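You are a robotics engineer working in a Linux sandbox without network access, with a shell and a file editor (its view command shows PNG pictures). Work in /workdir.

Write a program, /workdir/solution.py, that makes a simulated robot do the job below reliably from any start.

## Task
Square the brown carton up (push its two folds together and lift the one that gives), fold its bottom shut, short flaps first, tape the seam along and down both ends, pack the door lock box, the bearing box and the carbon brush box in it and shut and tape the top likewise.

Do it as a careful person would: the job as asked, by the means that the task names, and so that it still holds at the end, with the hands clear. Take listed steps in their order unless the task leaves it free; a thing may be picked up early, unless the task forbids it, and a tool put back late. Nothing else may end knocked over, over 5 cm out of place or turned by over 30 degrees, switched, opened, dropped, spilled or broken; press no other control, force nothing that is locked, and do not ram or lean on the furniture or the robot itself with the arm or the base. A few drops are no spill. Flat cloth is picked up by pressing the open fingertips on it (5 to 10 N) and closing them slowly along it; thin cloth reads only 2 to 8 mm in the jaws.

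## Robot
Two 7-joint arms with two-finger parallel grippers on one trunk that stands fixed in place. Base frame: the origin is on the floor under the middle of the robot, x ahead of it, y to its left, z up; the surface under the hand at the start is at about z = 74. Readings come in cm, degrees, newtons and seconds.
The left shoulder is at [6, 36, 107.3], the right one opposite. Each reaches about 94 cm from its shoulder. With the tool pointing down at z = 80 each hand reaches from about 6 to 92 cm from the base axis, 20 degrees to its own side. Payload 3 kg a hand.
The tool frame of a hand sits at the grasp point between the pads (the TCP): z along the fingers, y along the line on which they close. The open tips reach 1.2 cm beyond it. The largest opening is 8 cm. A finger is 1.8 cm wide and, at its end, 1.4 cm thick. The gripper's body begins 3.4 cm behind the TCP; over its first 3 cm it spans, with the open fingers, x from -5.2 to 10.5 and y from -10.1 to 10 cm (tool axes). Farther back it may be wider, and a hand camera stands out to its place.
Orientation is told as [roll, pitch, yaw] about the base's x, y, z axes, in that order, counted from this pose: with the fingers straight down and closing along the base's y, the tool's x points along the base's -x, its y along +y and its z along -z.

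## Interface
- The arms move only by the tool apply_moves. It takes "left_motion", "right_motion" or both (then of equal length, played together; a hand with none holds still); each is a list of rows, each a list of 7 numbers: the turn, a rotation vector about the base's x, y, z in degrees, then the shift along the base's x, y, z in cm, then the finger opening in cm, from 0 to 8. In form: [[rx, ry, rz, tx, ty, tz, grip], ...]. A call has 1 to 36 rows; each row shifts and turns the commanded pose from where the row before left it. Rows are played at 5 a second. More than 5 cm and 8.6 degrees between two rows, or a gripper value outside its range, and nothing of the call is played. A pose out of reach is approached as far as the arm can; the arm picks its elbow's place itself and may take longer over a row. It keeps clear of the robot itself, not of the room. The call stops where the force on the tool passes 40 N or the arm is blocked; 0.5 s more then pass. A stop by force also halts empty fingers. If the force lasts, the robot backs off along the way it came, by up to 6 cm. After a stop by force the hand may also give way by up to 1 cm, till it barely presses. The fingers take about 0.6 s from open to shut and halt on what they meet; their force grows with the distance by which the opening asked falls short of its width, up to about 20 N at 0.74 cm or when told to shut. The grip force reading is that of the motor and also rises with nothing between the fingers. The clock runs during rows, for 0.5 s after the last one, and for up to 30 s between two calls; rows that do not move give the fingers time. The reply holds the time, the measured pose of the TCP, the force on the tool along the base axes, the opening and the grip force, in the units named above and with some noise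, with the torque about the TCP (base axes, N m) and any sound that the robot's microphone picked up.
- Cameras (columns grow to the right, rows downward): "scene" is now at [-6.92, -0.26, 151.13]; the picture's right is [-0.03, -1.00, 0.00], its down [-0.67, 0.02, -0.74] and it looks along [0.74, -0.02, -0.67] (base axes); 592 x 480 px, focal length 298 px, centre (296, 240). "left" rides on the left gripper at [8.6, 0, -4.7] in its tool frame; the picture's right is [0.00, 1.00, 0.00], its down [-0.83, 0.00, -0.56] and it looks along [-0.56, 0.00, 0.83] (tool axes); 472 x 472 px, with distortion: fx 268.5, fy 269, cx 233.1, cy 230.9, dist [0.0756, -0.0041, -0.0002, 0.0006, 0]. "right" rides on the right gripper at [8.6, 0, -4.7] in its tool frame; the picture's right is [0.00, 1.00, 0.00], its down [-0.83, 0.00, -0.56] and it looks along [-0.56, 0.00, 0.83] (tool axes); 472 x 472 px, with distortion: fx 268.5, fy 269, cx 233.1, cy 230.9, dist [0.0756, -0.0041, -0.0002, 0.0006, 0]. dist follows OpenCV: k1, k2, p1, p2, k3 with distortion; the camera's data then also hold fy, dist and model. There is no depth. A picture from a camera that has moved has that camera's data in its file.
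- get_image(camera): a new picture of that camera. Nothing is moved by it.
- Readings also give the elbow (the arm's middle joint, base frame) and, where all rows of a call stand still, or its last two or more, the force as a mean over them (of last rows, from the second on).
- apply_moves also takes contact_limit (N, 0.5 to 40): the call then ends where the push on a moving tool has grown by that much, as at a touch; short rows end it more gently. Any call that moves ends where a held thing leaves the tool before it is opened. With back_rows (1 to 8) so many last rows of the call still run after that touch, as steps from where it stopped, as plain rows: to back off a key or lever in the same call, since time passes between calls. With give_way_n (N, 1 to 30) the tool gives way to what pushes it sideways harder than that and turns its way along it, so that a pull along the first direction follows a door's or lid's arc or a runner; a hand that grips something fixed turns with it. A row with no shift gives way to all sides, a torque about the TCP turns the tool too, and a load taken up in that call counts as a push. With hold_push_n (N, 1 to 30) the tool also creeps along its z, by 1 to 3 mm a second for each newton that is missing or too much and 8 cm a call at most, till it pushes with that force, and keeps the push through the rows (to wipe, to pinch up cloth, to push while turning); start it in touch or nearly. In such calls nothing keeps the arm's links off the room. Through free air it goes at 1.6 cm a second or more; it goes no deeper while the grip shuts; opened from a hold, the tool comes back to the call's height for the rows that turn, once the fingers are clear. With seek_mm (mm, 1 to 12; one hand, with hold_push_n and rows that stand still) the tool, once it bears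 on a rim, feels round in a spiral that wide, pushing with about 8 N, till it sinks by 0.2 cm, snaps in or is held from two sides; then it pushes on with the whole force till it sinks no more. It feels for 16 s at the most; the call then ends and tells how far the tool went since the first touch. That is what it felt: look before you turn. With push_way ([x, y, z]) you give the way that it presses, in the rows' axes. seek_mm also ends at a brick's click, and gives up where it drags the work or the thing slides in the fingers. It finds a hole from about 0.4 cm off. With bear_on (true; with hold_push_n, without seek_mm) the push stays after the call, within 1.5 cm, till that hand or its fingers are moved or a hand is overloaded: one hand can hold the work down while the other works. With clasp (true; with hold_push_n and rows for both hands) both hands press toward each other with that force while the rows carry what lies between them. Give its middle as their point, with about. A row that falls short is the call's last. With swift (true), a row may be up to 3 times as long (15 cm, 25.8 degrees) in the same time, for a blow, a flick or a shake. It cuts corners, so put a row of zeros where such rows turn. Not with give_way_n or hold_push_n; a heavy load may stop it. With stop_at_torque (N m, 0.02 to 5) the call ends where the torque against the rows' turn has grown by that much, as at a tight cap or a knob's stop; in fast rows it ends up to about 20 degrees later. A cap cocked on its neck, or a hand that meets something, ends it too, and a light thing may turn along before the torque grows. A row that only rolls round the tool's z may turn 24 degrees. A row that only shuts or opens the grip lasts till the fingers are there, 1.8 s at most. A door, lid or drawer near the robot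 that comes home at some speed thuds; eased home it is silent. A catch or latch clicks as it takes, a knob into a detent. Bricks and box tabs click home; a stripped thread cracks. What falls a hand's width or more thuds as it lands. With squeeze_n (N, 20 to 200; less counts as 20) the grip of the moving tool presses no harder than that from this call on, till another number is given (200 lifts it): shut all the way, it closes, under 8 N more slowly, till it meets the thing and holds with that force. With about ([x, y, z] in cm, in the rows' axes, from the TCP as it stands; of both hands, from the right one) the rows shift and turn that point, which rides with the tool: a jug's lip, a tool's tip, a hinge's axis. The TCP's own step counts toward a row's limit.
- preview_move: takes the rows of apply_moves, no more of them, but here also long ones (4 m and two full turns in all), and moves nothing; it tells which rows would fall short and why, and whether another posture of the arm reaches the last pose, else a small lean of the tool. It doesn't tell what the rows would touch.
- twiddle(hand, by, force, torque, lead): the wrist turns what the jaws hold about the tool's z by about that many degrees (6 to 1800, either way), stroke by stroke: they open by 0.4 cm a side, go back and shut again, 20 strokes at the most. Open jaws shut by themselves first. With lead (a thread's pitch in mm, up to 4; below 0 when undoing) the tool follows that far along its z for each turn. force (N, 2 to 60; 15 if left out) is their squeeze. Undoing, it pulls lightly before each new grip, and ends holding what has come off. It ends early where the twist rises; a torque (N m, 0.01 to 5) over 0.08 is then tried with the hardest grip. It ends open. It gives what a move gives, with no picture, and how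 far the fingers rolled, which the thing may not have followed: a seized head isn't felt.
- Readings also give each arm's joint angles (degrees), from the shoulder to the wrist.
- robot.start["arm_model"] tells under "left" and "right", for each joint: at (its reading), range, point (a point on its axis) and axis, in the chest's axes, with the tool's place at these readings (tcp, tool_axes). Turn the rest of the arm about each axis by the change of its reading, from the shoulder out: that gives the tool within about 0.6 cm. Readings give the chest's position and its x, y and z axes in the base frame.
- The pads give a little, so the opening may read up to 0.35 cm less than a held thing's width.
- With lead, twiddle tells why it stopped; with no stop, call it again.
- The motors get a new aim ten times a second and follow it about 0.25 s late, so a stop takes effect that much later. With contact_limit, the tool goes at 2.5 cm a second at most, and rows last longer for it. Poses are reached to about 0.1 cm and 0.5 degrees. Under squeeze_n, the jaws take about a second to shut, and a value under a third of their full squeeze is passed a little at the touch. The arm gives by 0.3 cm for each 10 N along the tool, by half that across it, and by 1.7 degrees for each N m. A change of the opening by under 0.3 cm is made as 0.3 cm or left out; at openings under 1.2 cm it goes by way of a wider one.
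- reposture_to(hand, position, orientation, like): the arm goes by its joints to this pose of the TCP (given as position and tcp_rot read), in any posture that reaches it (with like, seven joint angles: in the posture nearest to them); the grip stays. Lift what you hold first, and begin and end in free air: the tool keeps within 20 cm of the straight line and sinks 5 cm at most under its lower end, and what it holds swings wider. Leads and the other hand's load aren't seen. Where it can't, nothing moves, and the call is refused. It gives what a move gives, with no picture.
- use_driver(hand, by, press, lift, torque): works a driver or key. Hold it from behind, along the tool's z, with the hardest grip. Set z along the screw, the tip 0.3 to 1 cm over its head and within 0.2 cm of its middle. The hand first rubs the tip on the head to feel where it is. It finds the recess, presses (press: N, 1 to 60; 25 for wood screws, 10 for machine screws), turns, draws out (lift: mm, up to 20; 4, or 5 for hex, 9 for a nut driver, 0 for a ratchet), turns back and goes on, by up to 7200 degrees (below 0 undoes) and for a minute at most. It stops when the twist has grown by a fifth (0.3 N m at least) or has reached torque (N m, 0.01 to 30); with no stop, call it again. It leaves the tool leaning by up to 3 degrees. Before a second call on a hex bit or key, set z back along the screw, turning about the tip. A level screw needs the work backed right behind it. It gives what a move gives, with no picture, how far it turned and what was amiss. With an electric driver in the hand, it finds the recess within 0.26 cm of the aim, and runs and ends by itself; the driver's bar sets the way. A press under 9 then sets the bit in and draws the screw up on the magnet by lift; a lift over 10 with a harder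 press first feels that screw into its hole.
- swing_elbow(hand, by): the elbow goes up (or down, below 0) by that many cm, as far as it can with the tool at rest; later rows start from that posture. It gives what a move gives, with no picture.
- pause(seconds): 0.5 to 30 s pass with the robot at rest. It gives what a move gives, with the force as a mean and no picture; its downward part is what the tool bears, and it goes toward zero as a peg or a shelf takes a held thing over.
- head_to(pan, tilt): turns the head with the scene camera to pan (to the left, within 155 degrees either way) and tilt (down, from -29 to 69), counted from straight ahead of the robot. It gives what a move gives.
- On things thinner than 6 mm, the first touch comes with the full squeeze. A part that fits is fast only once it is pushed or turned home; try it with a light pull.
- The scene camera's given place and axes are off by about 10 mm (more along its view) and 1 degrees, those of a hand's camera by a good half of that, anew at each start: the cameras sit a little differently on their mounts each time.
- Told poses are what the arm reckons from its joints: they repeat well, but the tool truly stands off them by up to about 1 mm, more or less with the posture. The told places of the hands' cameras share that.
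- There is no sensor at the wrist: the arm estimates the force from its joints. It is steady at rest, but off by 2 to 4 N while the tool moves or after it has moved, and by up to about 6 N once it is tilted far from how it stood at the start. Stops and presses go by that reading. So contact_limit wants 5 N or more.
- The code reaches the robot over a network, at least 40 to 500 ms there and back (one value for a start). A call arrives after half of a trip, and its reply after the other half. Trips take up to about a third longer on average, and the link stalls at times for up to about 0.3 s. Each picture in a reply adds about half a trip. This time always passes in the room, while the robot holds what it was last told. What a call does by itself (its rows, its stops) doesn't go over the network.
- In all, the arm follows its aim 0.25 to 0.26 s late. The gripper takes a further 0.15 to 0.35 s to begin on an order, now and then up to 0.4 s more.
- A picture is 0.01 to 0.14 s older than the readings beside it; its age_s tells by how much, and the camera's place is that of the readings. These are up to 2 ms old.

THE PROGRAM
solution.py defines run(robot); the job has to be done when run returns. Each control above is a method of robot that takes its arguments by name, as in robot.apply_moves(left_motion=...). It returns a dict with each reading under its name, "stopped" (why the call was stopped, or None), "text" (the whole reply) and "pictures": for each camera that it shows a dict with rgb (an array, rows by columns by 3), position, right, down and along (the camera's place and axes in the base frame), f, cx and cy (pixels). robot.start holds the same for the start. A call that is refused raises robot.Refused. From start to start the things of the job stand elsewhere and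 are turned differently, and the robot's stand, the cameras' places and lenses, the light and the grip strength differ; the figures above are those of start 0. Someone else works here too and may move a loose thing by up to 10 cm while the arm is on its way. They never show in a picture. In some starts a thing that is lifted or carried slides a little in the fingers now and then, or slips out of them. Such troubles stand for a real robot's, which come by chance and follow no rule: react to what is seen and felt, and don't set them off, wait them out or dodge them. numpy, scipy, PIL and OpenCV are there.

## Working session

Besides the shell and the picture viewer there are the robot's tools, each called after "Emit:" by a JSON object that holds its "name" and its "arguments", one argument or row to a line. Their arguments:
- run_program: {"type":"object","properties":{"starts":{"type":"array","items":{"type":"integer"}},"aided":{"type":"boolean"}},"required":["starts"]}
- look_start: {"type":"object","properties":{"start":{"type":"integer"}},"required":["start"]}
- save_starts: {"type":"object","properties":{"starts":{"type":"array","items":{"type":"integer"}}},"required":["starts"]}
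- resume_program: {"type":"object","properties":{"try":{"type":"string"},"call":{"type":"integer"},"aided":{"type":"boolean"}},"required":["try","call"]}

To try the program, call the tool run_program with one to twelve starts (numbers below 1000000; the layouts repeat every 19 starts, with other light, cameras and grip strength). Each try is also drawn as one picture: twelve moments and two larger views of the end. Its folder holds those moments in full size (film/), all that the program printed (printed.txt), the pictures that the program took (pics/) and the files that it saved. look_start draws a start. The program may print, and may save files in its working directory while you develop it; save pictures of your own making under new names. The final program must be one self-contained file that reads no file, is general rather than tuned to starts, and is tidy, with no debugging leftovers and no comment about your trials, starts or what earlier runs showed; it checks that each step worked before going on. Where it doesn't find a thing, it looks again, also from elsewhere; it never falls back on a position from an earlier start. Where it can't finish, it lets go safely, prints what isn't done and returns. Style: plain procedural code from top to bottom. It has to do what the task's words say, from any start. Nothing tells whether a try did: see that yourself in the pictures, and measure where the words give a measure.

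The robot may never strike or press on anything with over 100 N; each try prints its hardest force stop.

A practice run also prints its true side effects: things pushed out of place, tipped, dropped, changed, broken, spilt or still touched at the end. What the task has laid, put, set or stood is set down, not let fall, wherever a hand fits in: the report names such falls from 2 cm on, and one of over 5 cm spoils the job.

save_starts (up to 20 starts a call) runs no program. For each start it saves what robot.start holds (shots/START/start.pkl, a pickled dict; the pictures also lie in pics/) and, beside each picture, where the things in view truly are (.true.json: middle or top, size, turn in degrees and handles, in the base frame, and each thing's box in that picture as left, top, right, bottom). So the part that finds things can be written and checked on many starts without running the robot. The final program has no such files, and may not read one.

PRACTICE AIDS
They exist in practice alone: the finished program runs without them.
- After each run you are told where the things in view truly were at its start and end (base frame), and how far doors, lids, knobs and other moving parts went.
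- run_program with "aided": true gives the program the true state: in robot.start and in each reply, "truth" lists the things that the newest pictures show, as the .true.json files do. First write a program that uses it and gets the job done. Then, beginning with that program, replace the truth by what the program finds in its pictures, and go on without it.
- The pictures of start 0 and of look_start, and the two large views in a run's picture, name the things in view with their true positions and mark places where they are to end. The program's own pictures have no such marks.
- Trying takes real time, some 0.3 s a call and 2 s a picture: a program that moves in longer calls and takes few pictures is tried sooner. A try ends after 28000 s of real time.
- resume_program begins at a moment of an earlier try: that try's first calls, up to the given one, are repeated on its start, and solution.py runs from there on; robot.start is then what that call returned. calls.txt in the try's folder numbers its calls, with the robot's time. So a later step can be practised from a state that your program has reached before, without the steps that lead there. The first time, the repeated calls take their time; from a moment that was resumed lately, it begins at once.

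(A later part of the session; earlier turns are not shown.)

Emit:
{"name": "run_program", "arguments": {
  "starts": [144,145,146,147,148,149,150,151,155,158]
}}

```text
start 144: the program ran to its end; ended at 772 s after 327 calls; force stops 0; side effects: none; picture: runs/079_start144/film.png
truly, at the start (base frame, cm): brown carton middle [67.9, -20.1, 74.2], turned -48.0 degrees; door lock box middle [59.2, 9.3, 76.0], turned -82.0 degrees; brown carton inside top [64.6, -23.1, 81.3], turned -48.0 degrees; bearing box middle [76.4, 11.0, 75.0], turned 64.0 degrees; carbon brush box middle [65.0, 22.1, 75.3], turned -9.0 degrees; brown carton left bottom flap middle [59.8, -23.4, 74.8], turned to 0.0 degrees (shut 90.0, open 0.0); brown carton front bottom flap middle [61.6, -25.9, 74.2], turned to 0.0 degrees (shut 90.0, open 0.0); brown carton left wall middle [65.9, -17.9, 74.8], turned to 2.0 degrees (shut 90.0, open 0.0); brown carton back bottom flap middle [71.0, -36.2, 75.1], turned to 0.0 degrees (shut 90.0, open 0.0); brown carton left top flap middle [72.0, -12.3, 74.8], turned to 0.0 degrees (shut 90.0, open 0.0); brown carton back wall middle [77.4, -30.4, 75.1], turned to 178.0 degrees (shut 90.0, open 0.0); brown carton front top flap middle [74.3, -14.3, 74.2], turned to 0.0 degrees (shut 90.0, open 0.0); brown carton back top flap middle [83.7, -24.6, 75.1], turned to 0.0 degrees (shut 90.0, open 0.0)
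truly, at the end (base frame, cm): brown carton middle [63.9, -2.9, 79.2], turned -1.0 degrees; brown carton back top flap middle [64.2, -13.7, 84.3], turned to 90.2 degrees (shut 90.0, open 0.0); brown carton left top flap middle [57.4, -9.8, 83.9], turned to 90.0 degrees (shut 90.0, open 0.0); brown carton back wall middle [64.1, -17.2, 79.2], turned to 92.0 degrees (shut 90.0, open 0.0)
truly, parts that move: brown carton left bottom flap turns from 90 (shut) to 0 (open) degrees: 0 at the start, 0 to 166.5 on the way, 89.7 at the end; brown carton front bottom flap turns from 90 (shut) to 0 (open) degrees: 0 at the start, -0.1 to 90.3 on the way, 90 at the end; brown carton left wall turns from 90 (shut) to 0 (open) degrees: 2 at the start, 2 to 135 on the way, 88 at the end; brown carton back bottom flap turns from 90 (shut) to 0 (open) degrees: 0 at the start, 0 to 90.4 on the way, 90 at the end; brown carton left top flap turns from 90 (shut) to 0 (open) degrees: 0 at the start, -97.2 to 164.6 on the way, 90 at the end; brown carton back wall turns from 90 (shut) to 0 (open) degrees: 178 at the start, 45 to 178 on the way, 92 at the end; brown carton front top flap turns from 90 (shut) to 0 (open) degrees: 0 at the start, -99.7 to 90.4 on the way, 90.3 at the end; brown carton back top flap turns from 90 (shut) to 0 (open) degrees: 0 at the start, -96.7 to 90.3 on the way, 90.2 at the end
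ALL DONE 772.2

start 145: the program ran to its end; ended at 829 s after 341 calls; force stops 0; side effects: none; picture: runs/079_start145/film.png
truly, at the start (base frame, cm): brown carton middle [70.3, -5.8, 74.2], turned -105.0 degrees; door lock box middle [78.6, 14.2, 76.0], turned -178.0 degrees; brown carton inside top [65.9, -4.6, 81.3], turned -105.0 degrees; bearing box middle [71.2, 21.2, 75.0], turned -96.0 degrees; carbon brush box middle [71.3, 34.7, 75.3], turned 18.0 degrees; brown carton back bottom flap middle [58.3, -17.0, 75.1], turned to 0.0 degrees (shut 90.0, open 0.0); brown carton back wall middle [66.6, -19.3, 75.1], turned to 178.0 degrees (shut 90.0, open 0.0); brown carton front bottom flap middle [61.9, -3.5, 74.2], turned to 0.0 degrees (shut 90.0, open 0.0); brown carton left bottom flap middle [63.1, -0.7, 74.8], turned to 0.0 degrees (shut 90.0, open 0.0); brown carton left wall middle [71.0, -2.8, 74.8], turned to 2.0 degrees (shut 90.0, open 0.0); brown carton back top flap middle [75.0, -21.5, 75.1], turned to 0.0 degrees (shut 90.0, open 0.0); brown carton front top flap middle [78.6, -8.0, 74.2], turned to 0.0 degrees (shut 90.0, open 0.0); brown carton left top flap middle [79.0, -5.0, 74.8], turned to 0.0 degrees (shut 90.0, open 0.0)
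truly, at the end (base frame, cm): brown carton middle [63.9, 4.0, 79.2], turned -1.0 degrees; red tape gun middle [73.3, -44.7, 76.9], turned 9.0 degrees
truly, parts that move: brown carton back bottom flap turns from 90 (shut) to 0 (open) degrees: 0 at the start, 0 to 90.3 on the way, 90 at the end; brown carton back wall turns from 90 (shut) to 0 (open) degrees: 178 at the start, 45 to 178 on the way, 92.1 at the end; brown carton front bottom flap turns from 90 (shut) to 0 (open) degrees: 0 at the start, 0 to 90.3 on the way, 90 at the end; brown carton left bottom flap turns from 90 (shut) to 0 (open) degrees: 0 at the start, 0 to 166.8 on the way, 89.7 at the end; brown carton left wall turns from 90 (shut) to 0 (open) degrees: 2 at the start, 2 to 135 on the way, 87.9 at the end; brown carton back top flap turns from 90 (shut) to 0 (open) degrees: 0 at the start, -98.6 to 90.3 on the way, 90.1 at the end; brown carton front top flap turns from 90 (shut) to 0 (open) degrees: 0 at the start, -99.1 to 90.4 on the way, 90.3 at the end; brown carton left top flap turns from 90 (shut) to 0 (open) degrees: 0 at the start, -99.9 to 165.8 on the way, 90 at the end
the bearing box slipped from the fingers
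ALL DONE 828.8

start 146: the program ran to its end; ended at 739 s after 349 calls; force stops 0; side effects: none; picture: runs/079_start146/film.png
truly, at the start (base frame, cm): brown carton middle [68.4, -7.2, 74.2], turned -89.0 degrees; door lock box middle [60.4, 18.7, 76.0], turned -15.0 degrees; brown carton inside top [64.0, -7.3, 81.3], turned -89.0 degrees; bearing box middle [76.6, 14.8, 75.0], turned 44.0 degrees; carbon brush box middle [83.6, 31.3, 75.3], turned -51.0 degrees; brown carton back bottom flap middle [60.1, -21.4, 75.1], turned to 0.0 degrees (shut 90.0, open 0.0); brown carton back wall middle [68.7, -21.2, 75.1], turned to 178.0 degrees (shut 90.0, open 0.0); brown carton back top flap middle [77.4, -21.1, 75.1], turned to 0.0 degrees (shut 90.0, open 0.0); brown carton front bottom flap middle [59.8, -7.4, 74.2], turned to 0.0 degrees (shut 90.0, open 0.0); brown carton left bottom flap middle [60.1, -4.4, 74.8], turned to 0.0 degrees (shut 90.0, open 0.0); brown carton left wall middle [68.4, -4.2, 74.8], turned to 2.0 degrees (shut 90.0, open 0.0); red tape gun middle [78.4, -40.1, 76.9], turned 24.0 degrees; brown carton front top flap middle [77.1, -7.1, 74.2], turned to 0.0 degrees (shut 90.0, open 0.0); brown carton left top flap middle [76.6, -4.1, 74.8], turned to 0.0 degrees (shut 90.0, open 0.0)
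truly, at the end (base frame, cm): brown carton middle [64.0, 9.2, 79.2], turned 0.0 degrees; brown carton front top flap middle [64.0, 5.6, 84.3], turned to 90.3 degrees (shut 90.0, open 0.0); brown carton left top flap middle [57.6, 2.1, 83.9], turned to 90.0 degrees (shut 90.0, open 0.0); brown carton left wall middle [54.0, 2.0, 79.2], turned to 88.3 degrees (shut 90.0, open 0.0)
truly, parts that move: brown carton back bottom flap turns from 90 (shut) to 0 (open) degrees: 0 at the start, 0 to 90.3 on the way, 90 at the end; brown carton back wall turns from 90 (shut) to 0 (open) degrees: 178 at the start, 45 to 178 on the way, 91.7 at the end; brown carton back top flap turns from 90 (shut) to 0 (open) degrees: 0 at the start, -96.1 to 90.4 on the way, 90.2 at the end; brown carton front bottom flap turns from 90 (shut) to 0 (open) degrees: 0 at the start, -0.3 to 90.4 on the way, 90 at the end; brown carton left bottom flap turns from 90 (shut) to 0 (open) degrees: 0 at the start, 0 to 166.4 on the way, 89.7 at the end; brown carton left wall turns from 90 (shut) to 0 (open) degrees: 2 at the start, 2 to 135 on the way, 88.3 at the end; brown carton front top flap turns from 90 (shut) to 0 (open) degrees: 0 at the start, -99.6 to 90.4 on the way, 90.3 at the end; brown carton left top flap turns from 90 (shut) to 0 (open) degrees: 0 at the start, -100 to 167 on the way, 90 at the end
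ALL DONE 738.6

start 147: the program ran to its end; ended at 1034 s after 430 calls; force stops 0; side effects: none; picture: runs/079_start147/film.png
truly, at the start (base frame, cm): brown carton middle [69.6, -15.4, 74.2], turned -66.0 degrees; door lock box middle [80.2, 3.9, 76.0], turned 89.0 degrees; brown carton inside top [65.6, -17.2, 81.3], turned -66.0 degrees; bearing box middle [55.7, 16.5, 75.0], turned 96.0 degrees; carbon brush box middle [65.2, 5.7, 75.3], turned -100.0 degrees; brown carton back bottom flap middle [67.5, -31.7, 75.1], turned to 0.0 degrees (shut 90.0, open 0.0); brown carton front bottom flap middle [61.8, -19.0, 74.2], turned to 0.0 degrees (shut 90.0, open 0.0); brown carton left bottom flap middle [60.9, -16.0, 74.8], turned to 0.0 degrees (shut 90.0, open 0.0); brown carton back wall middle [75.4, -28.2, 75.1], turned to 178.0 degrees (shut 90.0, open 0.0); brown carton left wall middle [68.4, -12.7, 74.8], turned to 2.0 degrees (shut 90.0, open 0.0); brown carton left top flap middle [75.9, -9.3, 74.8], turned to 0.0 degrees (shut 90.0, open 0.0); brown carton back top flap middle [83.2, -24.6, 75.1], turned to 0.0 degrees (shut 90.0, open 0.0); brown carton front top flap middle [77.5, -11.9, 74.2], turned to 0.0 degrees (shut 90.0, open 0.0)
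truly, at the end (base frame, cm): brown carton middle [62.6, -2.9, 79.2], turned 2.0 degrees; brown carton back top flap middle [63.5, -13.6, 84.3], turned to 90.2 degrees (shut 90.0, open 0.0); brown carton left top flap middle [56.5, -10.2, 83.9], turned to 90.0 degrees (shut 90.0, open 0.0); brown carton back wall middle [63.6, -17.2, 79.2], turned to 92.1 degrees (shut 90.0, open 0.0)
truly, parts that move: brown carton back bottom flap turns from 90 (shut) to 0 (open) degrees: 0 at the start, 0 to 90.3 on the way, 90 at the end; brown carton front bottom flap turns from 90 (shut) to 0 (open) degrees: 0 at the start, -0.3 to 90.3 on the way, 90 at the end; brown carton left bottom flap turns from 90 (shut) to 0 (open) degrees: 0 at the start, 0 to 165.6 on the way, 89.7 at the end; brown carton back wall turns from 90 (shut) to 0 (open) degrees: 178 at the start, 45 to 178 on the way, 92.1 at the end; brown carton left wall turns from 90 (shut) to 0 (open) degrees: 2 at the start, 2 to 135 on the way, 87.9 at the end; brown carton left top flap turns from 90 (shut) to 0 (open) degrees: 0 at the start, -99.4 to 164.9 on the way, 90 at the end; brown carton back top flap turns from 90 (shut) to 0 (open) degrees: 0 at the start, -100.4 to 90.3 on the way, 90.2 at the end; brown carton front top flap turns from 90 (shut) to 0 (open) degrees: 0 at the start, -97.7 to 90.4 on the way, 90.3 at the end
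ALL DONE 1033.9

start 148: the program ran to its end; ended at 822 s after 340 calls; force stops 0; side effects: none; picture: runs/079_start148/film.png
truly, at the start (base frame, cm): brown carton middle [72.9, -14.0, 74.2], turned -118.0 degrees; door lock box middle [78.6, 14.5, 76.0], turned -93.0 degrees; brown carton inside top [68.9, -11.9, 81.3], turned -118.0 degrees; bearing box middle [56.9, 5.0, 75.0], turned -28.0 degrees; carbon brush box middle [73.2, 26.8, 75.3], turned -133.0 degrees; brown carton right wall middle [64.9, -29.0, 74.4], turned to 2.0 degrees (shut 90.0, open 0.0); brown carton right bottom flap middle [57.7, -25.2, 74.4], turned to -0.0 degrees (shut 90.0, open 0.0); brown carton back wall middle [66.4, -26.3, 75.1], turned to 178.0 degrees (shut 90.0, open 0.0); brown carton back bottom flap middle [58.7, -22.3, 75.1], turned to 0.0 degrees (shut 90.0, open 0.0); brown carton back top flap middle [74.0, -30.4, 75.1], turned to 0.0 degrees (shut 90.0, open 0.0); brown carton front bottom flap middle [65.2, -9.9, 74.2], turned to 0.0 degrees (shut 90.0, open 0.0); brown carton left wall middle [74.3, -11.3, 74.8], turned to 2.0 degrees (shut 90.0, open 0.0); brown carton left bottom flap middle [67.0, -7.5, 74.8], turned to 0.0 degrees (shut 90.0, open 0.0); brown carton front top flap middle [80.5, -18.0, 74.2], turned to 0.0 degrees (shut 90.0, open 0.0); red tape gun middle [79.4, -49.4, 76.9], turned 4.0 degrees; brown carton left top flap middle [81.6, -15.1, 74.8], turned to 0.0 degrees (shut 90.0, open 0.0)
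truly, at the end (base frame, cm): brown carton middle [63.6, 1.2, 79.2], turned 0.0 degrees
truly, parts that move: brown carton right wall turns from 90 (shut) to 0 (open) degrees: 2 at the start, 2 to 91.1 on the way, 87.6 at the end; brown carton right bottom flap turns from 90 (shut) to 0 (open) degrees: -0 at the start, -0 to 165.7 on the way, 89.7 at the end; brown carton back wall turns from 90 (shut) to 0 (open) degrees: 178 at the start, 45 to 178 on the way, 92.4 at the end; brown carton back bottom flap turns from 90 (shut) to 0 (open) degrees: 0 at the start, 0 to 90.4 on the way, 90.1 at the end; brown carton back top flap turns from 90 (shut) to 0 (open) degrees: 0 at the start, -101.2 to 90.4 on the way, 90.2 at the end; brown carton front bottom flap turns from 90 (shut) to 0 (open) degrees: 0 at the start, -0.2 to 90.3 on the way, 90.1 at the end; brown carton left wall turns from 90 (shut) to 0 (open) degrees: 2 at the start, 2 to 135 on the way, 87.6 at the end; brown carton left bottom flap turns from 90 (shut) to 0 (open) degrees: 0 at the start, 0 to 166.4 on the way, 89.7 at the end
ALL DONE 822.0

start 149: the program ran to its end; ended at 922 s after 411 calls; force stops 0; side effects: none; picture: runs/079_start149/film.png
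truly, at the start (base frame, cm): brown carton middle [69.6, -18.4, 74.2], turned -51.0 degrees; door lock box middle [62.8, -0.8, 76.0], turned -179.0 degrees; brown carton inside top [66.2, -21.3, 81.3], turned -51.0 degrees; bearing box middle [73.0, -0.2, 75.0], turned 3.0 degrees; carbon brush box middle [67.3, 14.2, 75.3], turned -37.0 degrees; brown carton left bottom flap middle [61.3, -21.3, 74.8], turned to 0.0 degrees (shut 90.0, open 0.0); brown carton front bottom flap middle [63.0, -23.9, 74.2], turned to 0.0 degrees (shut 90.0, open 0.0); brown carton left wall middle [67.7, -16.1, 74.8], turned to 2.0 degrees (shut 90.0, open 0.0); brown carton back bottom flap middle [71.9, -34.7, 75.1], turned to 0.0 degrees (shut 90.0, open 0.0); brown carton back wall middle [78.5, -29.2, 75.1], turned to 178.0 degrees (shut 90.0, open 0.0); brown carton left top flap middle [74.1, -10.9, 74.8], turned to 0.0 degrees (shut 90.0, open 0.0); brown carton front top flap middle [76.3, -12.9, 74.2], turned to 0.0 degrees (shut 90.0, open 0.0); brown carton back top flap middle [85.2, -23.7, 75.1], turned to 0.0 degrees (shut 90.0, open 0.0)
truly, at the end (base frame, cm): brown carton middle [64.0, -2.5, 79.2], turned -1.0 degrees; brown carton back top flap middle [64.3, -13.2, 84.3], turned to 90.2 degrees (shut 90.0, open 0.0)
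truly, parts that move: brown carton left bottom flap turns from 90 (shut) to 0 (open) degrees: 0 at the start, 0 to 168.7 on the way, 89.7 at the end; brown carton front bottom flap turns from 90 (shut) to 0 (open) degrees: 0 at the start, -0.5 to 90.3 on the way, 90.1 at the end; brown carton left wall turns from 90 (shut) to 0 (open) degrees: 2 at the start, 2 to 135 on the way, 88 at the end; brown carton back bottom flap turns from 90 (shut) to 0 (open) degrees: 0 at the start, 0 to 90.4 on the way, 90.1 at the end; brown carton back wall turns from 90 (shut) to 0 (open) degrees: 178 at the start, 45 to 178 on the way, 92 at the end; brown carton left top flap turns from 90 (shut) to 0 (open) degrees: 0 at the start, -100.2 to 166.6 on the way, 90 at the end; brown carton front top flap turns from 90 (shut) to 0 (open) degrees: 0 at the start, -96.6 to 90.4 on the way, 90.3 at the end; brown carton back top flap turns from 90 (shut) to 0 (open) degrees: 0 at the start, -102.3 to 90.3 on the way, 90.2 at the end
the door lock box slipped from the fingers
ALL DONE 921.6

start 150: the program ran to its end; ended at 786 s after 361 calls; force stops 0; side effects: none; picture: runs/079_start150/film.png
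truly, at the start (base frame, cm): brown carton middle [75.6, -16.2, 74.2], turned -123.0 degrees; door lock box middle [68.1, 13.5, 76.0], turned -76.0 degrees; brown carton inside top [71.8, -13.8, 81.3], turned -123.0 degrees; bearing box middle [65.8, 1.3, 75.0], turned -97.0 degrees; carbon brush box middle [87.4, 9.0, 75.3], turned 104.0 degrees; brown carton right bottom flap middle [59.4, -25.9, 74.4], turned to -0.0 degrees (shut 90.0, open 0.0); brown carton right wall middle [66.2, -30.4, 74.4], turned to 2.0 degrees (shut 90.0, open 0.0); brown carton back bottom flap middle [60.7, -23.2, 75.1], turned to 0.0 degrees (shut 90.0, open 0.0); brown carton back wall middle [67.9, -27.9, 75.1], turned to 178.0 degrees (shut 90.0, open 0.0); brown carton right top flap middle [73.2, -34.9, 74.4], turned to -0.0 degrees (shut 90.0, open 0.0); brown carton back top flap middle [75.1, -32.6, 75.1], turned to 0.0 degrees (shut 90.0, open 0.0); brown carton front bottom flap middle [68.4, -11.5, 74.2], turned to 0.0 degrees (shut 90.0, open 0.0); brown carton left bottom flap middle [70.3, -9.2, 74.8], turned to 0.0 degrees (shut 90.0, open 0.0); brown carton left wall middle [77.2, -13.7, 74.8], turned to 2.0 degrees (shut 90.0, open 0.0); red tape gun middle [84.7, -47.7, 76.9], turned 36.0 degrees; brown carton front top flap middle [82.8, -20.9, 74.2], turned to 0.0 degrees (shut 90.0, open 0.0)
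truly, at the end (base frame, cm): brown carton middle [68.2, -3.6, 79.2], turned -29.0 degrees; carbon brush box middle [65.7, -8.8, 81.6], turned -119.0 degrees
truly, parts that move: brown carton right bottom flap turns from 90 (shut) to 0 (open) degrees: -0 at the start, -0 to 168 on the way, 89.7 at the end; brown carton right wall turns from 90 (shut) to 0 (open) degrees: 2 at the start, 2 to 89.3 on the way, 88.3 at the end; brown carton back bottom flap turns from 90 (shut) to 0 (open) degrees: 0 at the start, -1.5 to 90.4 on the way, 90 at the end; brown carton back wall turns from 90 (shut) to 0 (open) degrees: 178 at the start, 45 to 178 on the way, 91.7 at the end; brown carton right top flap turns from 90 (shut) to 0 (open) degrees: -0 at the start, -98.5 to 165.6 on the way, 88 at the end; brown carton back top flap turns from 90 (shut) to 0 (open) degrees: 0 at the start, -98.3 to 90.3 on the way, 49.4 at the end; brown carton front bottom flap turns from 90 (shut) to 0 (open) degrees: 0 at the start, -1.5 to 90.3 on the way, 90 at the end; brown carton left bottom flap turns from 90 (shut) to 0 (open) degrees: 0 at the start, 0 to 165.9 on the way, 89.7 at the end
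the bearing box slipped from the fingers
the tape gun is not to be seen
NOT DONE: tape the top - Trouble('the roll of tape is not to be seen') | line ['tape_shut:1332', 'return_gun:1210', 'find_roll:618']

start 151: the program ran to its end; ended at 818 s after 348 calls; force stops 0; side effects: none; picture: runs/079_start151/film.png
truly, at the start (base frame, cm): brown carton middle [74.1, -21.1, 74.2], turned -103.0 degrees; door lock box middle [78.8, -1.9, 76.0], turned -66.0 degrees; brown carton inside top [69.7, -20.1, 81.3], turned -103.0 degrees; bearing box middle [64.4, 15.0, 75.0], turned 71.0 degrees; carbon brush box middle [58.7, -0.1, 75.3], turned 49.0 degrees; brown carton back bottom flap middle [62.5, -32.7, 75.1], turned to 0.0 degrees (shut 90.0, open 0.0); brown carton front bottom flap middle [65.7, -19.1, 74.2], turned to 0.0 degrees (shut 90.0, open 0.0); brown carton back wall middle [70.9, -34.7, 75.1], turned to 178.0 degrees (shut 90.0, open 0.0); brown carton left bottom flap middle [66.8, -16.3, 74.8], turned to 0.0 degrees (shut 90.0, open 0.0); brown carton left wall middle [74.8, -18.2, 74.8], turned to 2.0 degrees (shut 90.0, open 0.0)
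truly, at the end (base frame, cm): brown carton middle [63.7, -7.5, 79.2], turned 1.0 degrees; brown carton left top flap middle [57.5, -14.6, 83.9], turned to 90.0 degrees (shut 90.0, open 0.0); brown carton back top flap middle [64.5, -18.3, 84.3], turned to 90.2 degrees (shut 90.0, open 0.0); brown carton back wall middle [64.5, -21.9, 79.2], turned to 92.7 degrees (shut 90.0, open 0.0); brown carton left wall middle [53.9, -14.8, 79.2], turned to 87.3 degrees (shut 90.0, open 0.0)
truly, parts that move: brown carton back bottom flap turns from 90 (shut) to 0 (open) degrees: 0 at the start, 0 to 90.4 on the way, 90 at the end; brown carton front bottom flap turns from 90 (shut) to 0 (open) degrees: 0 at the start, 0 to 90.3 on the way, 90 at the end; brown carton back wall turns from 90 (shut) to 0 (open) degrees: 178 at the start, 45 to 178 on the way, 92.7 at the end; brown carton left bottom flap turns from 90 (shut) to 0 (open) degrees: 0 at the start, 0 to 165.8 on the way, 89.7 at the end; brown carton left wall turns from 90 (shut) to 0 (open) degrees: 2 at the start, 2 to 135 on the way, 87.3 at the end; brown carton back top flap turns from 90 (shut) to 0 (open) degrees: 0 at the start, -97.2 to 90.3 on the way, 90.2 at the end; brown carton front top flap turns from 90 (shut) to 0 (open) degrees: 0 at the start, -102.2 to 90.4 on the way, 90.3 at the end; brown carton left top flap turns from 90 (shut) to 0 (open) degrees: 0 at the start, -101.9 to 166.9 on the way, 90 at the end
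ALL DONE 818.3

start 155: the program ran to its end; ended at 717 s after 327 calls; force stops 0; side effects: none; picture: runs/079_start155/film.png
truly, at the start (base frame, cm): brown carton middle [73.6, -24.6, 74.2], turned -72.0 degrees; door lock box middle [66.7, -6.9, 76.0], turned 143.0 degrees; brown carton inside top [69.4, -26.0, 81.3], turned -72.0 degrees; bearing box middle [67.5, 18.8, 75.0], turned 105.0 degrees; carbon brush box middle [67.4, 3.8, 75.3], turned -88.0 degrees; brown carton back bottom flap middle [69.6, -40.6, 75.1], turned to 0.0 degrees (shut 90.0, open 0.0); brown carton front bottom flap middle [65.4, -27.2, 74.2], turned to 0.0 degrees (shut 90.0, open 0.0); brown carton left bottom flap middle [64.9, -24.2, 74.8], turned to 0.0 degrees (shut 90.0, open 0.0); brown carton back wall middle [77.8, -38.0, 75.1], turned to 178.0 degrees (shut 90.0, open 0.0); brown carton left wall middle [72.7, -21.8, 74.8], turned to 2.0 degrees (shut 90.0, open 0.0); red tape gun middle [70.5, -57.0, 76.9], turned 12.0 degrees; brown carton back top flap middle [86.1, -35.4, 75.1], turned to 0.0 degrees (shut 90.0, open 0.0); brown carton front top flap middle [81.9, -22.0, 74.2], turned to 0.0 degrees (shut 90.0, open 0.0); brown carton left top flap middle [80.6, -19.3, 74.8], turned to 0.0 degrees (shut 90.0, open 0.0)
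truly, at the end (base frame, cm): brown carton middle [63.9, -7.0, 79.2], turned -1.0 degrees; brown carton back top flap middle [64.2, -17.8, 84.3], turned to 90.2 degrees (shut 90.0, open 0.0); brown carton left top flap middle [57.4, -14.0, 83.9], turned to 90.0 degrees (shut 90.0, open 0.0); brown carton back wall middle [64.1, -21.4, 79.2], turned to 91.9 degrees (shut 90.0, open 0.0); brown carton left wall middle [53.8, -14.1, 79.2], turned to 88.1 degrees (shut 90.0, open 0.0); red tape gun middle [70.8, -56.6, 76.9], turned 12.0 degrees
truly, parts that move: brown carton back bottom flap turns from 90 (shut) to 0 (open) degrees: 0 at the start, 0 to 90.4 on the way, 90 at the end; brown carton front bottom flap turns from 90 (shut) to 0 (open) degrees: 0 at the start, 0 to 90.3 on the way, 90 at the end; brown carton left bottom flap turns from 90 (shut) to 0 (open) degrees: 0 at the start, 0 to 168.2 on the way, 89.7 at the end; brown carton back wall turns from 90 (shut) to 0 (open) degrees: 178 at the start, 45 to 178 on the way, 91.9 at the end; brown carton left wall turns from 90 (shut) to 0 (open) degrees: 2 at the start, 2 to 135 on the way, 88.1 at the end; brown carton back top flap turns from 90 (shut) to 0 (open) degrees: 0 at the start, -97.4 to 90.3 on the way, 90.2 at the end; brown carton front top flap turns from 90 (shut) to 0 (open) degrees: 0 at the start, -99.9 to 90.4 on the way, 90.3 at the end; brown carton left top flap turns from 90 (shut) to 0 (open) degrees: 0 at the start, -98.6 to 167.1 on the way, 90 at the end
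ALL DONE 717.0

start 158: the program ran to its end; ended at 900 s after 372 calls; force stops 0; side effects: none; picture: runs/079_start158/film.png
truly, at the start (base frame, cm): door lock box middle [70.8, 2.7, 76.0], turned -47.0 degrees; brown carton inside top [74.2, -22.9, 81.3], turned -103.0 degrees; bearing box middle [84.4, -1.2, 75.0], turned -13.0 degrees; carbon brush box middle [73.6, 17.4, 75.3], turned -16.0 degrees; brown carton back bottom flap middle [66.9, -35.6, 75.1], turned to 0.0 degrees (shut 90.0, open 0.0); brown carton right bottom flap middle [66.6, -38.6, 74.4], turned to -0.0 degrees (shut 90.0, open 0.0); brown carton front bottom flap middle [70.1, -22.0, 74.2], turned to 0.0 degrees (shut 90.0, open 0.0); brown carton left bottom flap middle [71.1, -19.1, 74.8], turned to 0.0 degrees (shut 90.0, open 0.0); brown carton back wall middle [75.3, -37.5, 75.1], turned to 178.0 degrees (shut 90.0, open 0.0); brown carton left wall middle [79.2, -21.0, 74.8], turned to 2.0 degrees (shut 90.0, open 0.0)
truly, at the end (base frame, cm): brown carton middle [71.3, -5.6, 79.2], turned -45.0 degrees; carbon brush box middle [67.2, -10.3, 81.6], turned 48.0 degrees
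truly, parts that move: brown carton back bottom flap turns from 90 (shut) to 0 (open) degrees: 0 at the start, 0 to 90.4 on the way, 90 at the end; brown carton right bottom flap turns from 90 (shut) to 0 (open) degrees: -0 at the start, -0 to 167.4 on the way, 89.7 at the end; brown carton front bottom flap turns from 90 (shut) to 0 (open) degrees: 0 at the start, -0.3 to 90.3 on the way, 90 at the end; brown carton left bottom flap turns from 90 (shut) to 0 (open) degrees: 0 at the start, 0 to 167 on the way, 89.7 at the end; brown carton back wall turns from 90 (shut) to 0 (open) degrees: 178 at the start, 45 to 178 on the way, 92.7 at the end; brown carton left wall turns from 90 (shut) to 0 (open) degrees: 2 at the start, 2 to 135 on the way, 87.3 at the end; brown carton left top flap turns from 90 (shut) to 0 (open) degrees: 0 at the start, -99.5 to 165.7 on the way, 88.6 at the end; brown carton back top flap turns from 90 (shut) to 0 (open) degrees: 0 at the start, -99 to 90.3 on the way, 50 at the end
the door lock box slipped from the fingers
the tape gun is not to be seen
NOT DONE: tape the top - Trouble('the roll of tape is not to be seen') | line ['tape_shut:1332', 'return_gun:1210', 'find_roll:618']
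```

```bash
cd /workdir; for s in 150 158; do echo == $s; sed -n '/^# 10/,$p' runs/079_start$s/debug.txt | cut -c1-215 | grep -v "share 0.[0-3]" | head -64; done
```

```text
== 150
# 10 tape the top call 313 t 683.3
      c314 apply t687.5 | l [62.4, -5.6, 94.9] F[-1, 1, 2] w6.99 | r [59.1, -19.7, 113.9] F[0, 0, 0] w7.96  
      c315 apply t691.5 | l [62.4, -5.7, 85.9] F[0, 2, 21] w6.85 | r [59.1, -19.7, 113.9] F[0, 0, -1] w7.96  
      c316 apply t692.9 | l [62.4, -5.7, 85.9] F[0, 3, 21] w6.85 | r [59.2, -19.7, 113.8] F[-2, 0, -1] w7.96  
  see fit carton [69.  -5.8] -0.9 share 0.71 [ 0  0 -1 -1 -1] moved [ 0.  -0.1]  
      c318 apply t696.2 | l [62.4, -5.7, 85.9] F[0, 3, 21] w6.85 | r [76.1, -47.3, 103.9] F[-2, -1, -2] w7.96  
  see find tape gun [ 82.7 -51. ] 36.2 share 0.88 [] moved [-0.   0.2]  
  see find tape gun [ 83.  -51.6] 34.2 share 0.41 [] moved [ 0.3 -0.4]  
      c320 apply t700.2 | l [62.4, -5.7, 85.9] F[0, 2, 21] w6.88 | r [82.6, -50.9, 84.9] F[-1, 1, -1] w4.96  
  see still_at tape gun [ 82.5 -51.4] 36.2 share 0.70 [] moved [-0.2 -0.4]  
      c322 apply t701.7 | l [62.4, -5.7, 85.9] F[0, 3, 21] w6.88 | r [82.7, -51.0, 79.0] F[0, 0, -1] w4.96  
      c323 apply t703.5 | l [62.4, -5.7, 85.9] F[0, 2, 21] w6.88 | r [82.7, -50.9, 75.9] F[-3, 2, 0] w4.96  
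      c324 apply t705.3 | l [62.4, -5.7, 85.9] F[0, 3, 21] w6.88 | r [82.7, -51.0, 76.0] F[-5, 2, 8] w2.18  
      c325 pause t706.5 | l [62.4, -5.7, 85.9] F[1, 2, 20] w6.88 | r [82.7, -51.0, 76.0] F[-4, 1, 4] w2.18  
      c327 apply t708.5 | l [62.4, -5.7, 85.9] F[0, 3, 21] w6.88 | r [82.6, -51.0, 80.4] F[-1, 1, -6] w2.18  
  seat tape gun 0.556 0.993
      c329 apply t710.3 | l [62.4, -5.7, 85.9] F[1, 2, 20] w6.88 | r [71.0, -51.0, 83.0] F[0, 1, -6] w2.18  
      c330 apply t711.1 | l [62.4, -5.7, 85.9] F[0, 3, 21] w6.88 | r [71.0, -51.0, 83.0] F[0, 1, -6] w2.18  
      c331 apply t715.1 | l [62.4, -5.7, 85.9] F[0, 3, 21] w6.88 | r [68.8, -29.7, 107.6] F[0, 0, -3] w2.18  
      c332 apply t717.4 | l [62.4, -5.7, 86.3] F[-2, 2, 7] w6.99 | r [78.1, -20.1, 106.9] F[-1, 1, 0] w0.0  stopped in row 5 (right hand): the held thing left the tool; the commanded pose is now the measured one
a held thing slipped from the fingers
      c333 apply t719.4 | l [59.8, -5.7, 97.9] F[-1, 0, 0] w6.99 | r [78.1, -20.1, 106.9] F[0, 1, -1] w0.0  
      c334 apply t723.0 | l [43.9, 35.0, 108.0] F[-2, -1, 0] w7.99 | r [78.1, -20.1, 106.9] F[0, 1, 0] w0.0  
      c335 apply t727.4 | l [44.0, 35.0, 108.0] F[-2, 0, 1] w7.99 | r [75.2, -19.6, 104.6] F[0, 1, 0] w7.99  
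  see find tape gun [89.8 -5.5] -128.9 share 0.84 [] moved [11.7 14.6]  
  see find tape gun [87.9 -7.5] -130.4 share 0.49 [] moved [ 9.8 12.6]  
      c337 apply t730.2 | l [44.0, 35.1, 108.0] F[-2, 1, 0] w7.99 | r [77.3, -12.3, 108.1] F[-1, 0, -1] w7.99  
  see find tape gun [89.9 -5.4] -128.9 share 0.86 [] moved [0.1 0.1]  
  see find tape gun [99.8  6. ] 46.5 share 0.63 [] moved [10.  11.5]  
      c339 apply t734.4 | l [43.9, 35.0, 108.0] F[-1, -1, 2] w7.99 | r [87.4, -12.7, 87.4] F[-2, 1, 1] w0.93  
      c340 apply t735.6 | l [44.0, 35.0, 108.0] F[-1, -1, 2] w7.99 | r [87.4, -12.7, 82.3] F[-2, 1, 2] w0.93  
      c341 apply t737.6 | l [44.0, 35.0, 108.0] F[-1, -1, 1] w7.99 | r [87.5, -12.7, 81.7] F[-3, 2, 2] w0.93  stopped in row 7 (right hand): the force on the tool changed by as much as was asked; the commanded pose 
      c342 apply t745.4 | l [44.0, 35.0, 108.0] F[-1, 0, 1] w7.99 | r [71.6, -50.9, 76.3] F[0, 6, 7] w0.93  
      c343 apply t747.0 | l [44.0, 35.0, 108.0] F[-1, 0, 1] w7.99 | r [69.4, -56.2, 76.3] F[-1, 6, 9] w0.93  
      c344 apply t748.2 | l [44.0, 35.0, 108.0] F[-1, -1, 0] w7.99 | r [69.3, -56.3, 81.1] F[-2, 0, 0] w0.93  
      c345 apply t751.6 | l [44.0, 35.0, 108.0] F[0, 0, 1] w7.99 | r [66.8, -50.6, 104.6] F[0, 0, -2] w7.99  
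      c347 apply t754.1 | l [44.0, 35.0, 108.0] F[0, 1, 0] w7.99 | r [64.4, -49.9, 110.0] F[-1, 0, 0] w7.99  
      c349 apply t757.5 | l [44.0, 35.0, 108.0] F[0, 2, 0] w7.99 | r [64.5, -44.8, 115.4] F[-1, 0, 0] w7.99  
      c351 apply t762.7 | l [44.0, 35.0, 108.0] F[0, 2, 0] w7.99 | r [62.2, -54.7, 115.4] F[-1, 0, -1] w7.99  
      c353 apply t767.2 | l [44.0, 35.0, 108.0] F[0, 1, 0] w7.99 | r [59.7, -48.8, 121.0] F[-1, 0, -1] w7.99  
      c355 apply t772.6 | l [44.0, 35.0, 108.0] F[-1, 0, 2] w7.99 | r [65.6, -50.3, 107.1] F[0, 0, 0] w7.99  
the tape gun is not to be seen
      c357 apply t775.9 | l [44.0, 35.0, 108.0] F[-1, 2, 0] w7.99 | r [64.4, -42.3, 114.5] F[-2, 0, -1] w7.99  
      c359 apply t778.9 | l [44.0, 35.0, 108.0] F[-2, -1, 0] w7.99 | r [62.4, -52.4, 114.2] F[0, 1, -1] w7.99  
NOT DONE: tape the top - Trouble('the roll of tape is not to be seen') | line ['tape_shut:1332', 'return_gun:1210', 'find_roll:618']
trouble t779 | l [44.0, 35.0, 108.0] F[-2, -1, 0] w7.99 q[22, -32, -19, 147, -11, 64, 11] | r [62.4, -52.4, 114.2] F[0, 1, -1] w7.99 q[-65, 8, 52, 102, -6, 74, -30] 
   gun None
== 158
# 10 tape the top call 324 t 787.3
      c325 apply t792.2 | l [64.6, -5.6, 95.0] F[-1, 1, -2] w7.0 | r [61.4, -19.8, 113.9] F[1, 1, 2] w7.99  
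      c326 apply t796.5 | l [64.6, -5.7, 86.0] F[-1, -1, 17] w6.9 | r [61.3, -19.8, 113.9] F[1, 1, 1] w7.99  
      c327 apply t798.9 | l [64.6, -5.7, 86.0] F[-1, -2, 17] w6.9 | r [61.4, -19.8, 113.8] F[1, 1, 1] w7.99  
  see fit carton [71.2 -6. ] -0.9 share 0.72 [ 0  0 -1 -2 -2] moved [ 0.  -0.2]  
      c329 apply t802.9 | l [64.6, -5.7, 85.9] F[-1, -1, 17] w6.9 | r [77.8, -52.4, 104.0] F[0, 2, 1] w7.99  
  see find tape gun [ 82.9 -55.9] 3.1 share 0.74 [] moved [-0.1 -0.1]  
  see find tape gun [ 87.2 -55.7] 3.7 share 0.73 [] moved [4.2 0.1]  
      c331 apply t806.4 | l [64.6, -5.7, 85.9] F[0, -2, 17] w6.9 | r [82.9, -55.9, 84.9] F[-1, 1, 0] w5.02  
  see still_at tape gun [ 83.1 -55.9] 3.3 share 0.82 [] moved [ 0.2 -0. ]  
      c333 apply t808.2 | l [64.6, -5.7, 85.9] F[-2, -1, 18] w6.9 | r [82.9, -55.8, 79.0] F[-1, 2, 0] w5.02  
      c334 apply t810.2 | l [64.6, -5.7, 85.9] F[0, -2, 17] w6.9 | r [82.9, -55.8, 75.9] F[0, 2, 1] w5.02  
      c335 apply t812.0 | l [64.6, -5.7, 85.9] F[0, -1, 17] w6.93 | r [82.9, -55.8, 76.0] F[0, 0, 1] w2.18  
      c336 pause t813.3 | l [64.6, -5.7, 85.9] F[0, -1, 17] w6.93 | r [82.9, -55.8, 76.0] F[1, 1, 2] w2.18  
      c338 apply t815.6 | l [64.6, -5.7, 85.9] F[0, -2, 17] w6.93 | r [82.8, -55.9, 80.3] F[0, 2, -4] w2.18  
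  seat tape gun 0.775 0.999
      c340 apply t817.9 | l [64.6, -5.7, 85.9] F[0, -1, 17] w6.93 | r [73.1, -55.8, 83.0] F[-1, 2, -5] w2.18  
      c341 apply t818.9 | l [64.6, -5.7, 85.9] F[-1, -1, 17] w6.93 | r [73.1, -55.9, 83.0] F[-2, 2, -4] w2.18  
      c342 apply t822.8 | l [64.6, -5.7, 85.9] F[0, -1, 17] w6.93 | r [70.9, -29.9, 107.7] F[2, 6, 1] w2.18  
      c343 apply t825.1 | l [64.6, -5.7, 86.3] F[-2, 2, 8] w7.0 | r [80.1, -20.5, 107.0] F[1, 5, 4] w0.0  stopped in row 5 (right hand): the held thing left the tool; the commanded pose is now the measured one
a held thing slipped from the fingers
      c344 apply t827.4 | l [62.0, -5.6, 97.9] F[1, 1, 0] w7.0 | r [80.1, -20.5, 107.0] F[1, 5, 5] w0.0  
      c345 apply t831.2 | l [44.0, 35.0, 108.1] F[-1, 1, 0] w7.99 | r [80.2, -20.4, 106.9] F[3, 4, 5] w0.0  
      c346 apply t835.8 | l [44.0, 34.9, 108.1] F[2, 1, 0] w7.99 | r [75.1, -20.6, 104.0] F[-1, 2, 1] w7.99  
  see find tape gun [89.9 -6.6] -127.5 share 0.45 [] moved [ 9.8 13.9]  
      c348 apply t838.9 | l [44.0, 34.9, 108.1] F[1, 0, 0] w7.99 | r [77.3, -13.2, 108.0] F[0, 2, 0] w7.99  
  see find tape gun [91.6 -4.6] -125.5 share 0.84 [] moved [1.7 2. ]  
  see find tape gun [101.    7.3] 48.1 share 0.56 [] moved [11.1 13.9]  
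      c350 apply t843.5 | l [43.9, 34.9, 108.1] F[0, 1, -1] w7.99 | r [88.9, -12.2, 87.4] F[-2, 2, 1] w0.99  
      c351 apply t845.0 | l [43.9, 34.9, 108.1] F[1, 1, 0] w7.99 | r [89.0, -12.2, 82.6] F[0, 2, 8] w0.99  
      c352 apply t846.7 | l [44.0, 34.9, 108.1] F[0, 1, -1] w7.99 | r [89.1, -12.2, 82.5] F[-1, 2, 4] w0.99  stopped in row 5 (right hand): the force on the tool changed by as much as was asked; the commanded pose n
      c353 apply t854.7 | l [44.0, 34.9, 108.1] F[-1, 1, -1] w7.99 | r [73.4, -51.0, 78.8] F[-1, 3, 2] w0.99  
      c354 apply t856.5 | l [44.0, 34.9, 108.1] F[-1, 0, -1] w7.99 | r [71.2, -56.5, 78.1] F[1, 2, 3] w0.99  
      c355 apply t857.9 | l [44.0, 34.9, 108.1] F[-1, 0, -1] w7.99 | r [71.2, -56.5, 83.1] F[1, 3, 3] w0.99  
      c356 apply t861.5 | l [44.0, 35.0, 108.1] F[0, 1, 0] w7.99 | r [68.8, -50.6, 104.6] F[0, 2, 0] w7.99  
      c358 apply t864.6 | l [44.0, 34.9, 108.1] F[0, 2, -2] w7.99 | r [66.5, -50.0, 109.9] F[0, 1, 2] w7.99  
      c360 apply t868.7 | l [44.0, 35.0, 108.1] F[0, 2, -1] w7.99 | r [66.7, -44.8, 115.4] F[0, 1, 0] w7.99  
      c362 apply t874.6 | l [44.0, 34.9, 108.1] F[0, 0, 0] w7.99 | r [64.3, -54.8, 115.4] F[-2, 2, 0] w7.99  
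      c364 apply t879.6 | l [44.0, 35.0, 108.1] F[-1, 2, 0] w7.99 | r [61.7, -48.9, 121.0] F[-1, 2, 0] w7.99  
      c366 apply t885.7 | l [44.0, 34.9, 108.1] F[1, 2, -1] w7.99 | r [67.7, -50.2, 107.2] F[0, 2, 0] w7.99  
the tape gun is not to be seen
      c368 apply t889.5 | l [44.0, 35.0, 108.1] F[-2, 0, -1] w7.99 | r [66.3, -42.4, 114.4] F[0, 2, 2] w7.99  
      c370 apply t892.9 | l [44.0, 34.9, 108.1] F[-1, 1, -1] w7.99 | r [64.4, -52.4, 114.3] F[-1, 2, 0] w7.99  
NOT DONE: tape the top - Trouble('the roll of tape is not to be seen') | line ['tape_shut:1332', 'return_gun:1210', 'find_roll:618']
trouble t893 | l [44.0, 34.9, 108.1] F[-1, 1, -1] w7.99 q[22, -32, -18, 147, -10, 64, 11] | r [64.4, -52.4, 114.3] F[-1, 2, 0] w7.99 q[-70, 16, 62, 97, -15, 76, -25] 
   gun None
```

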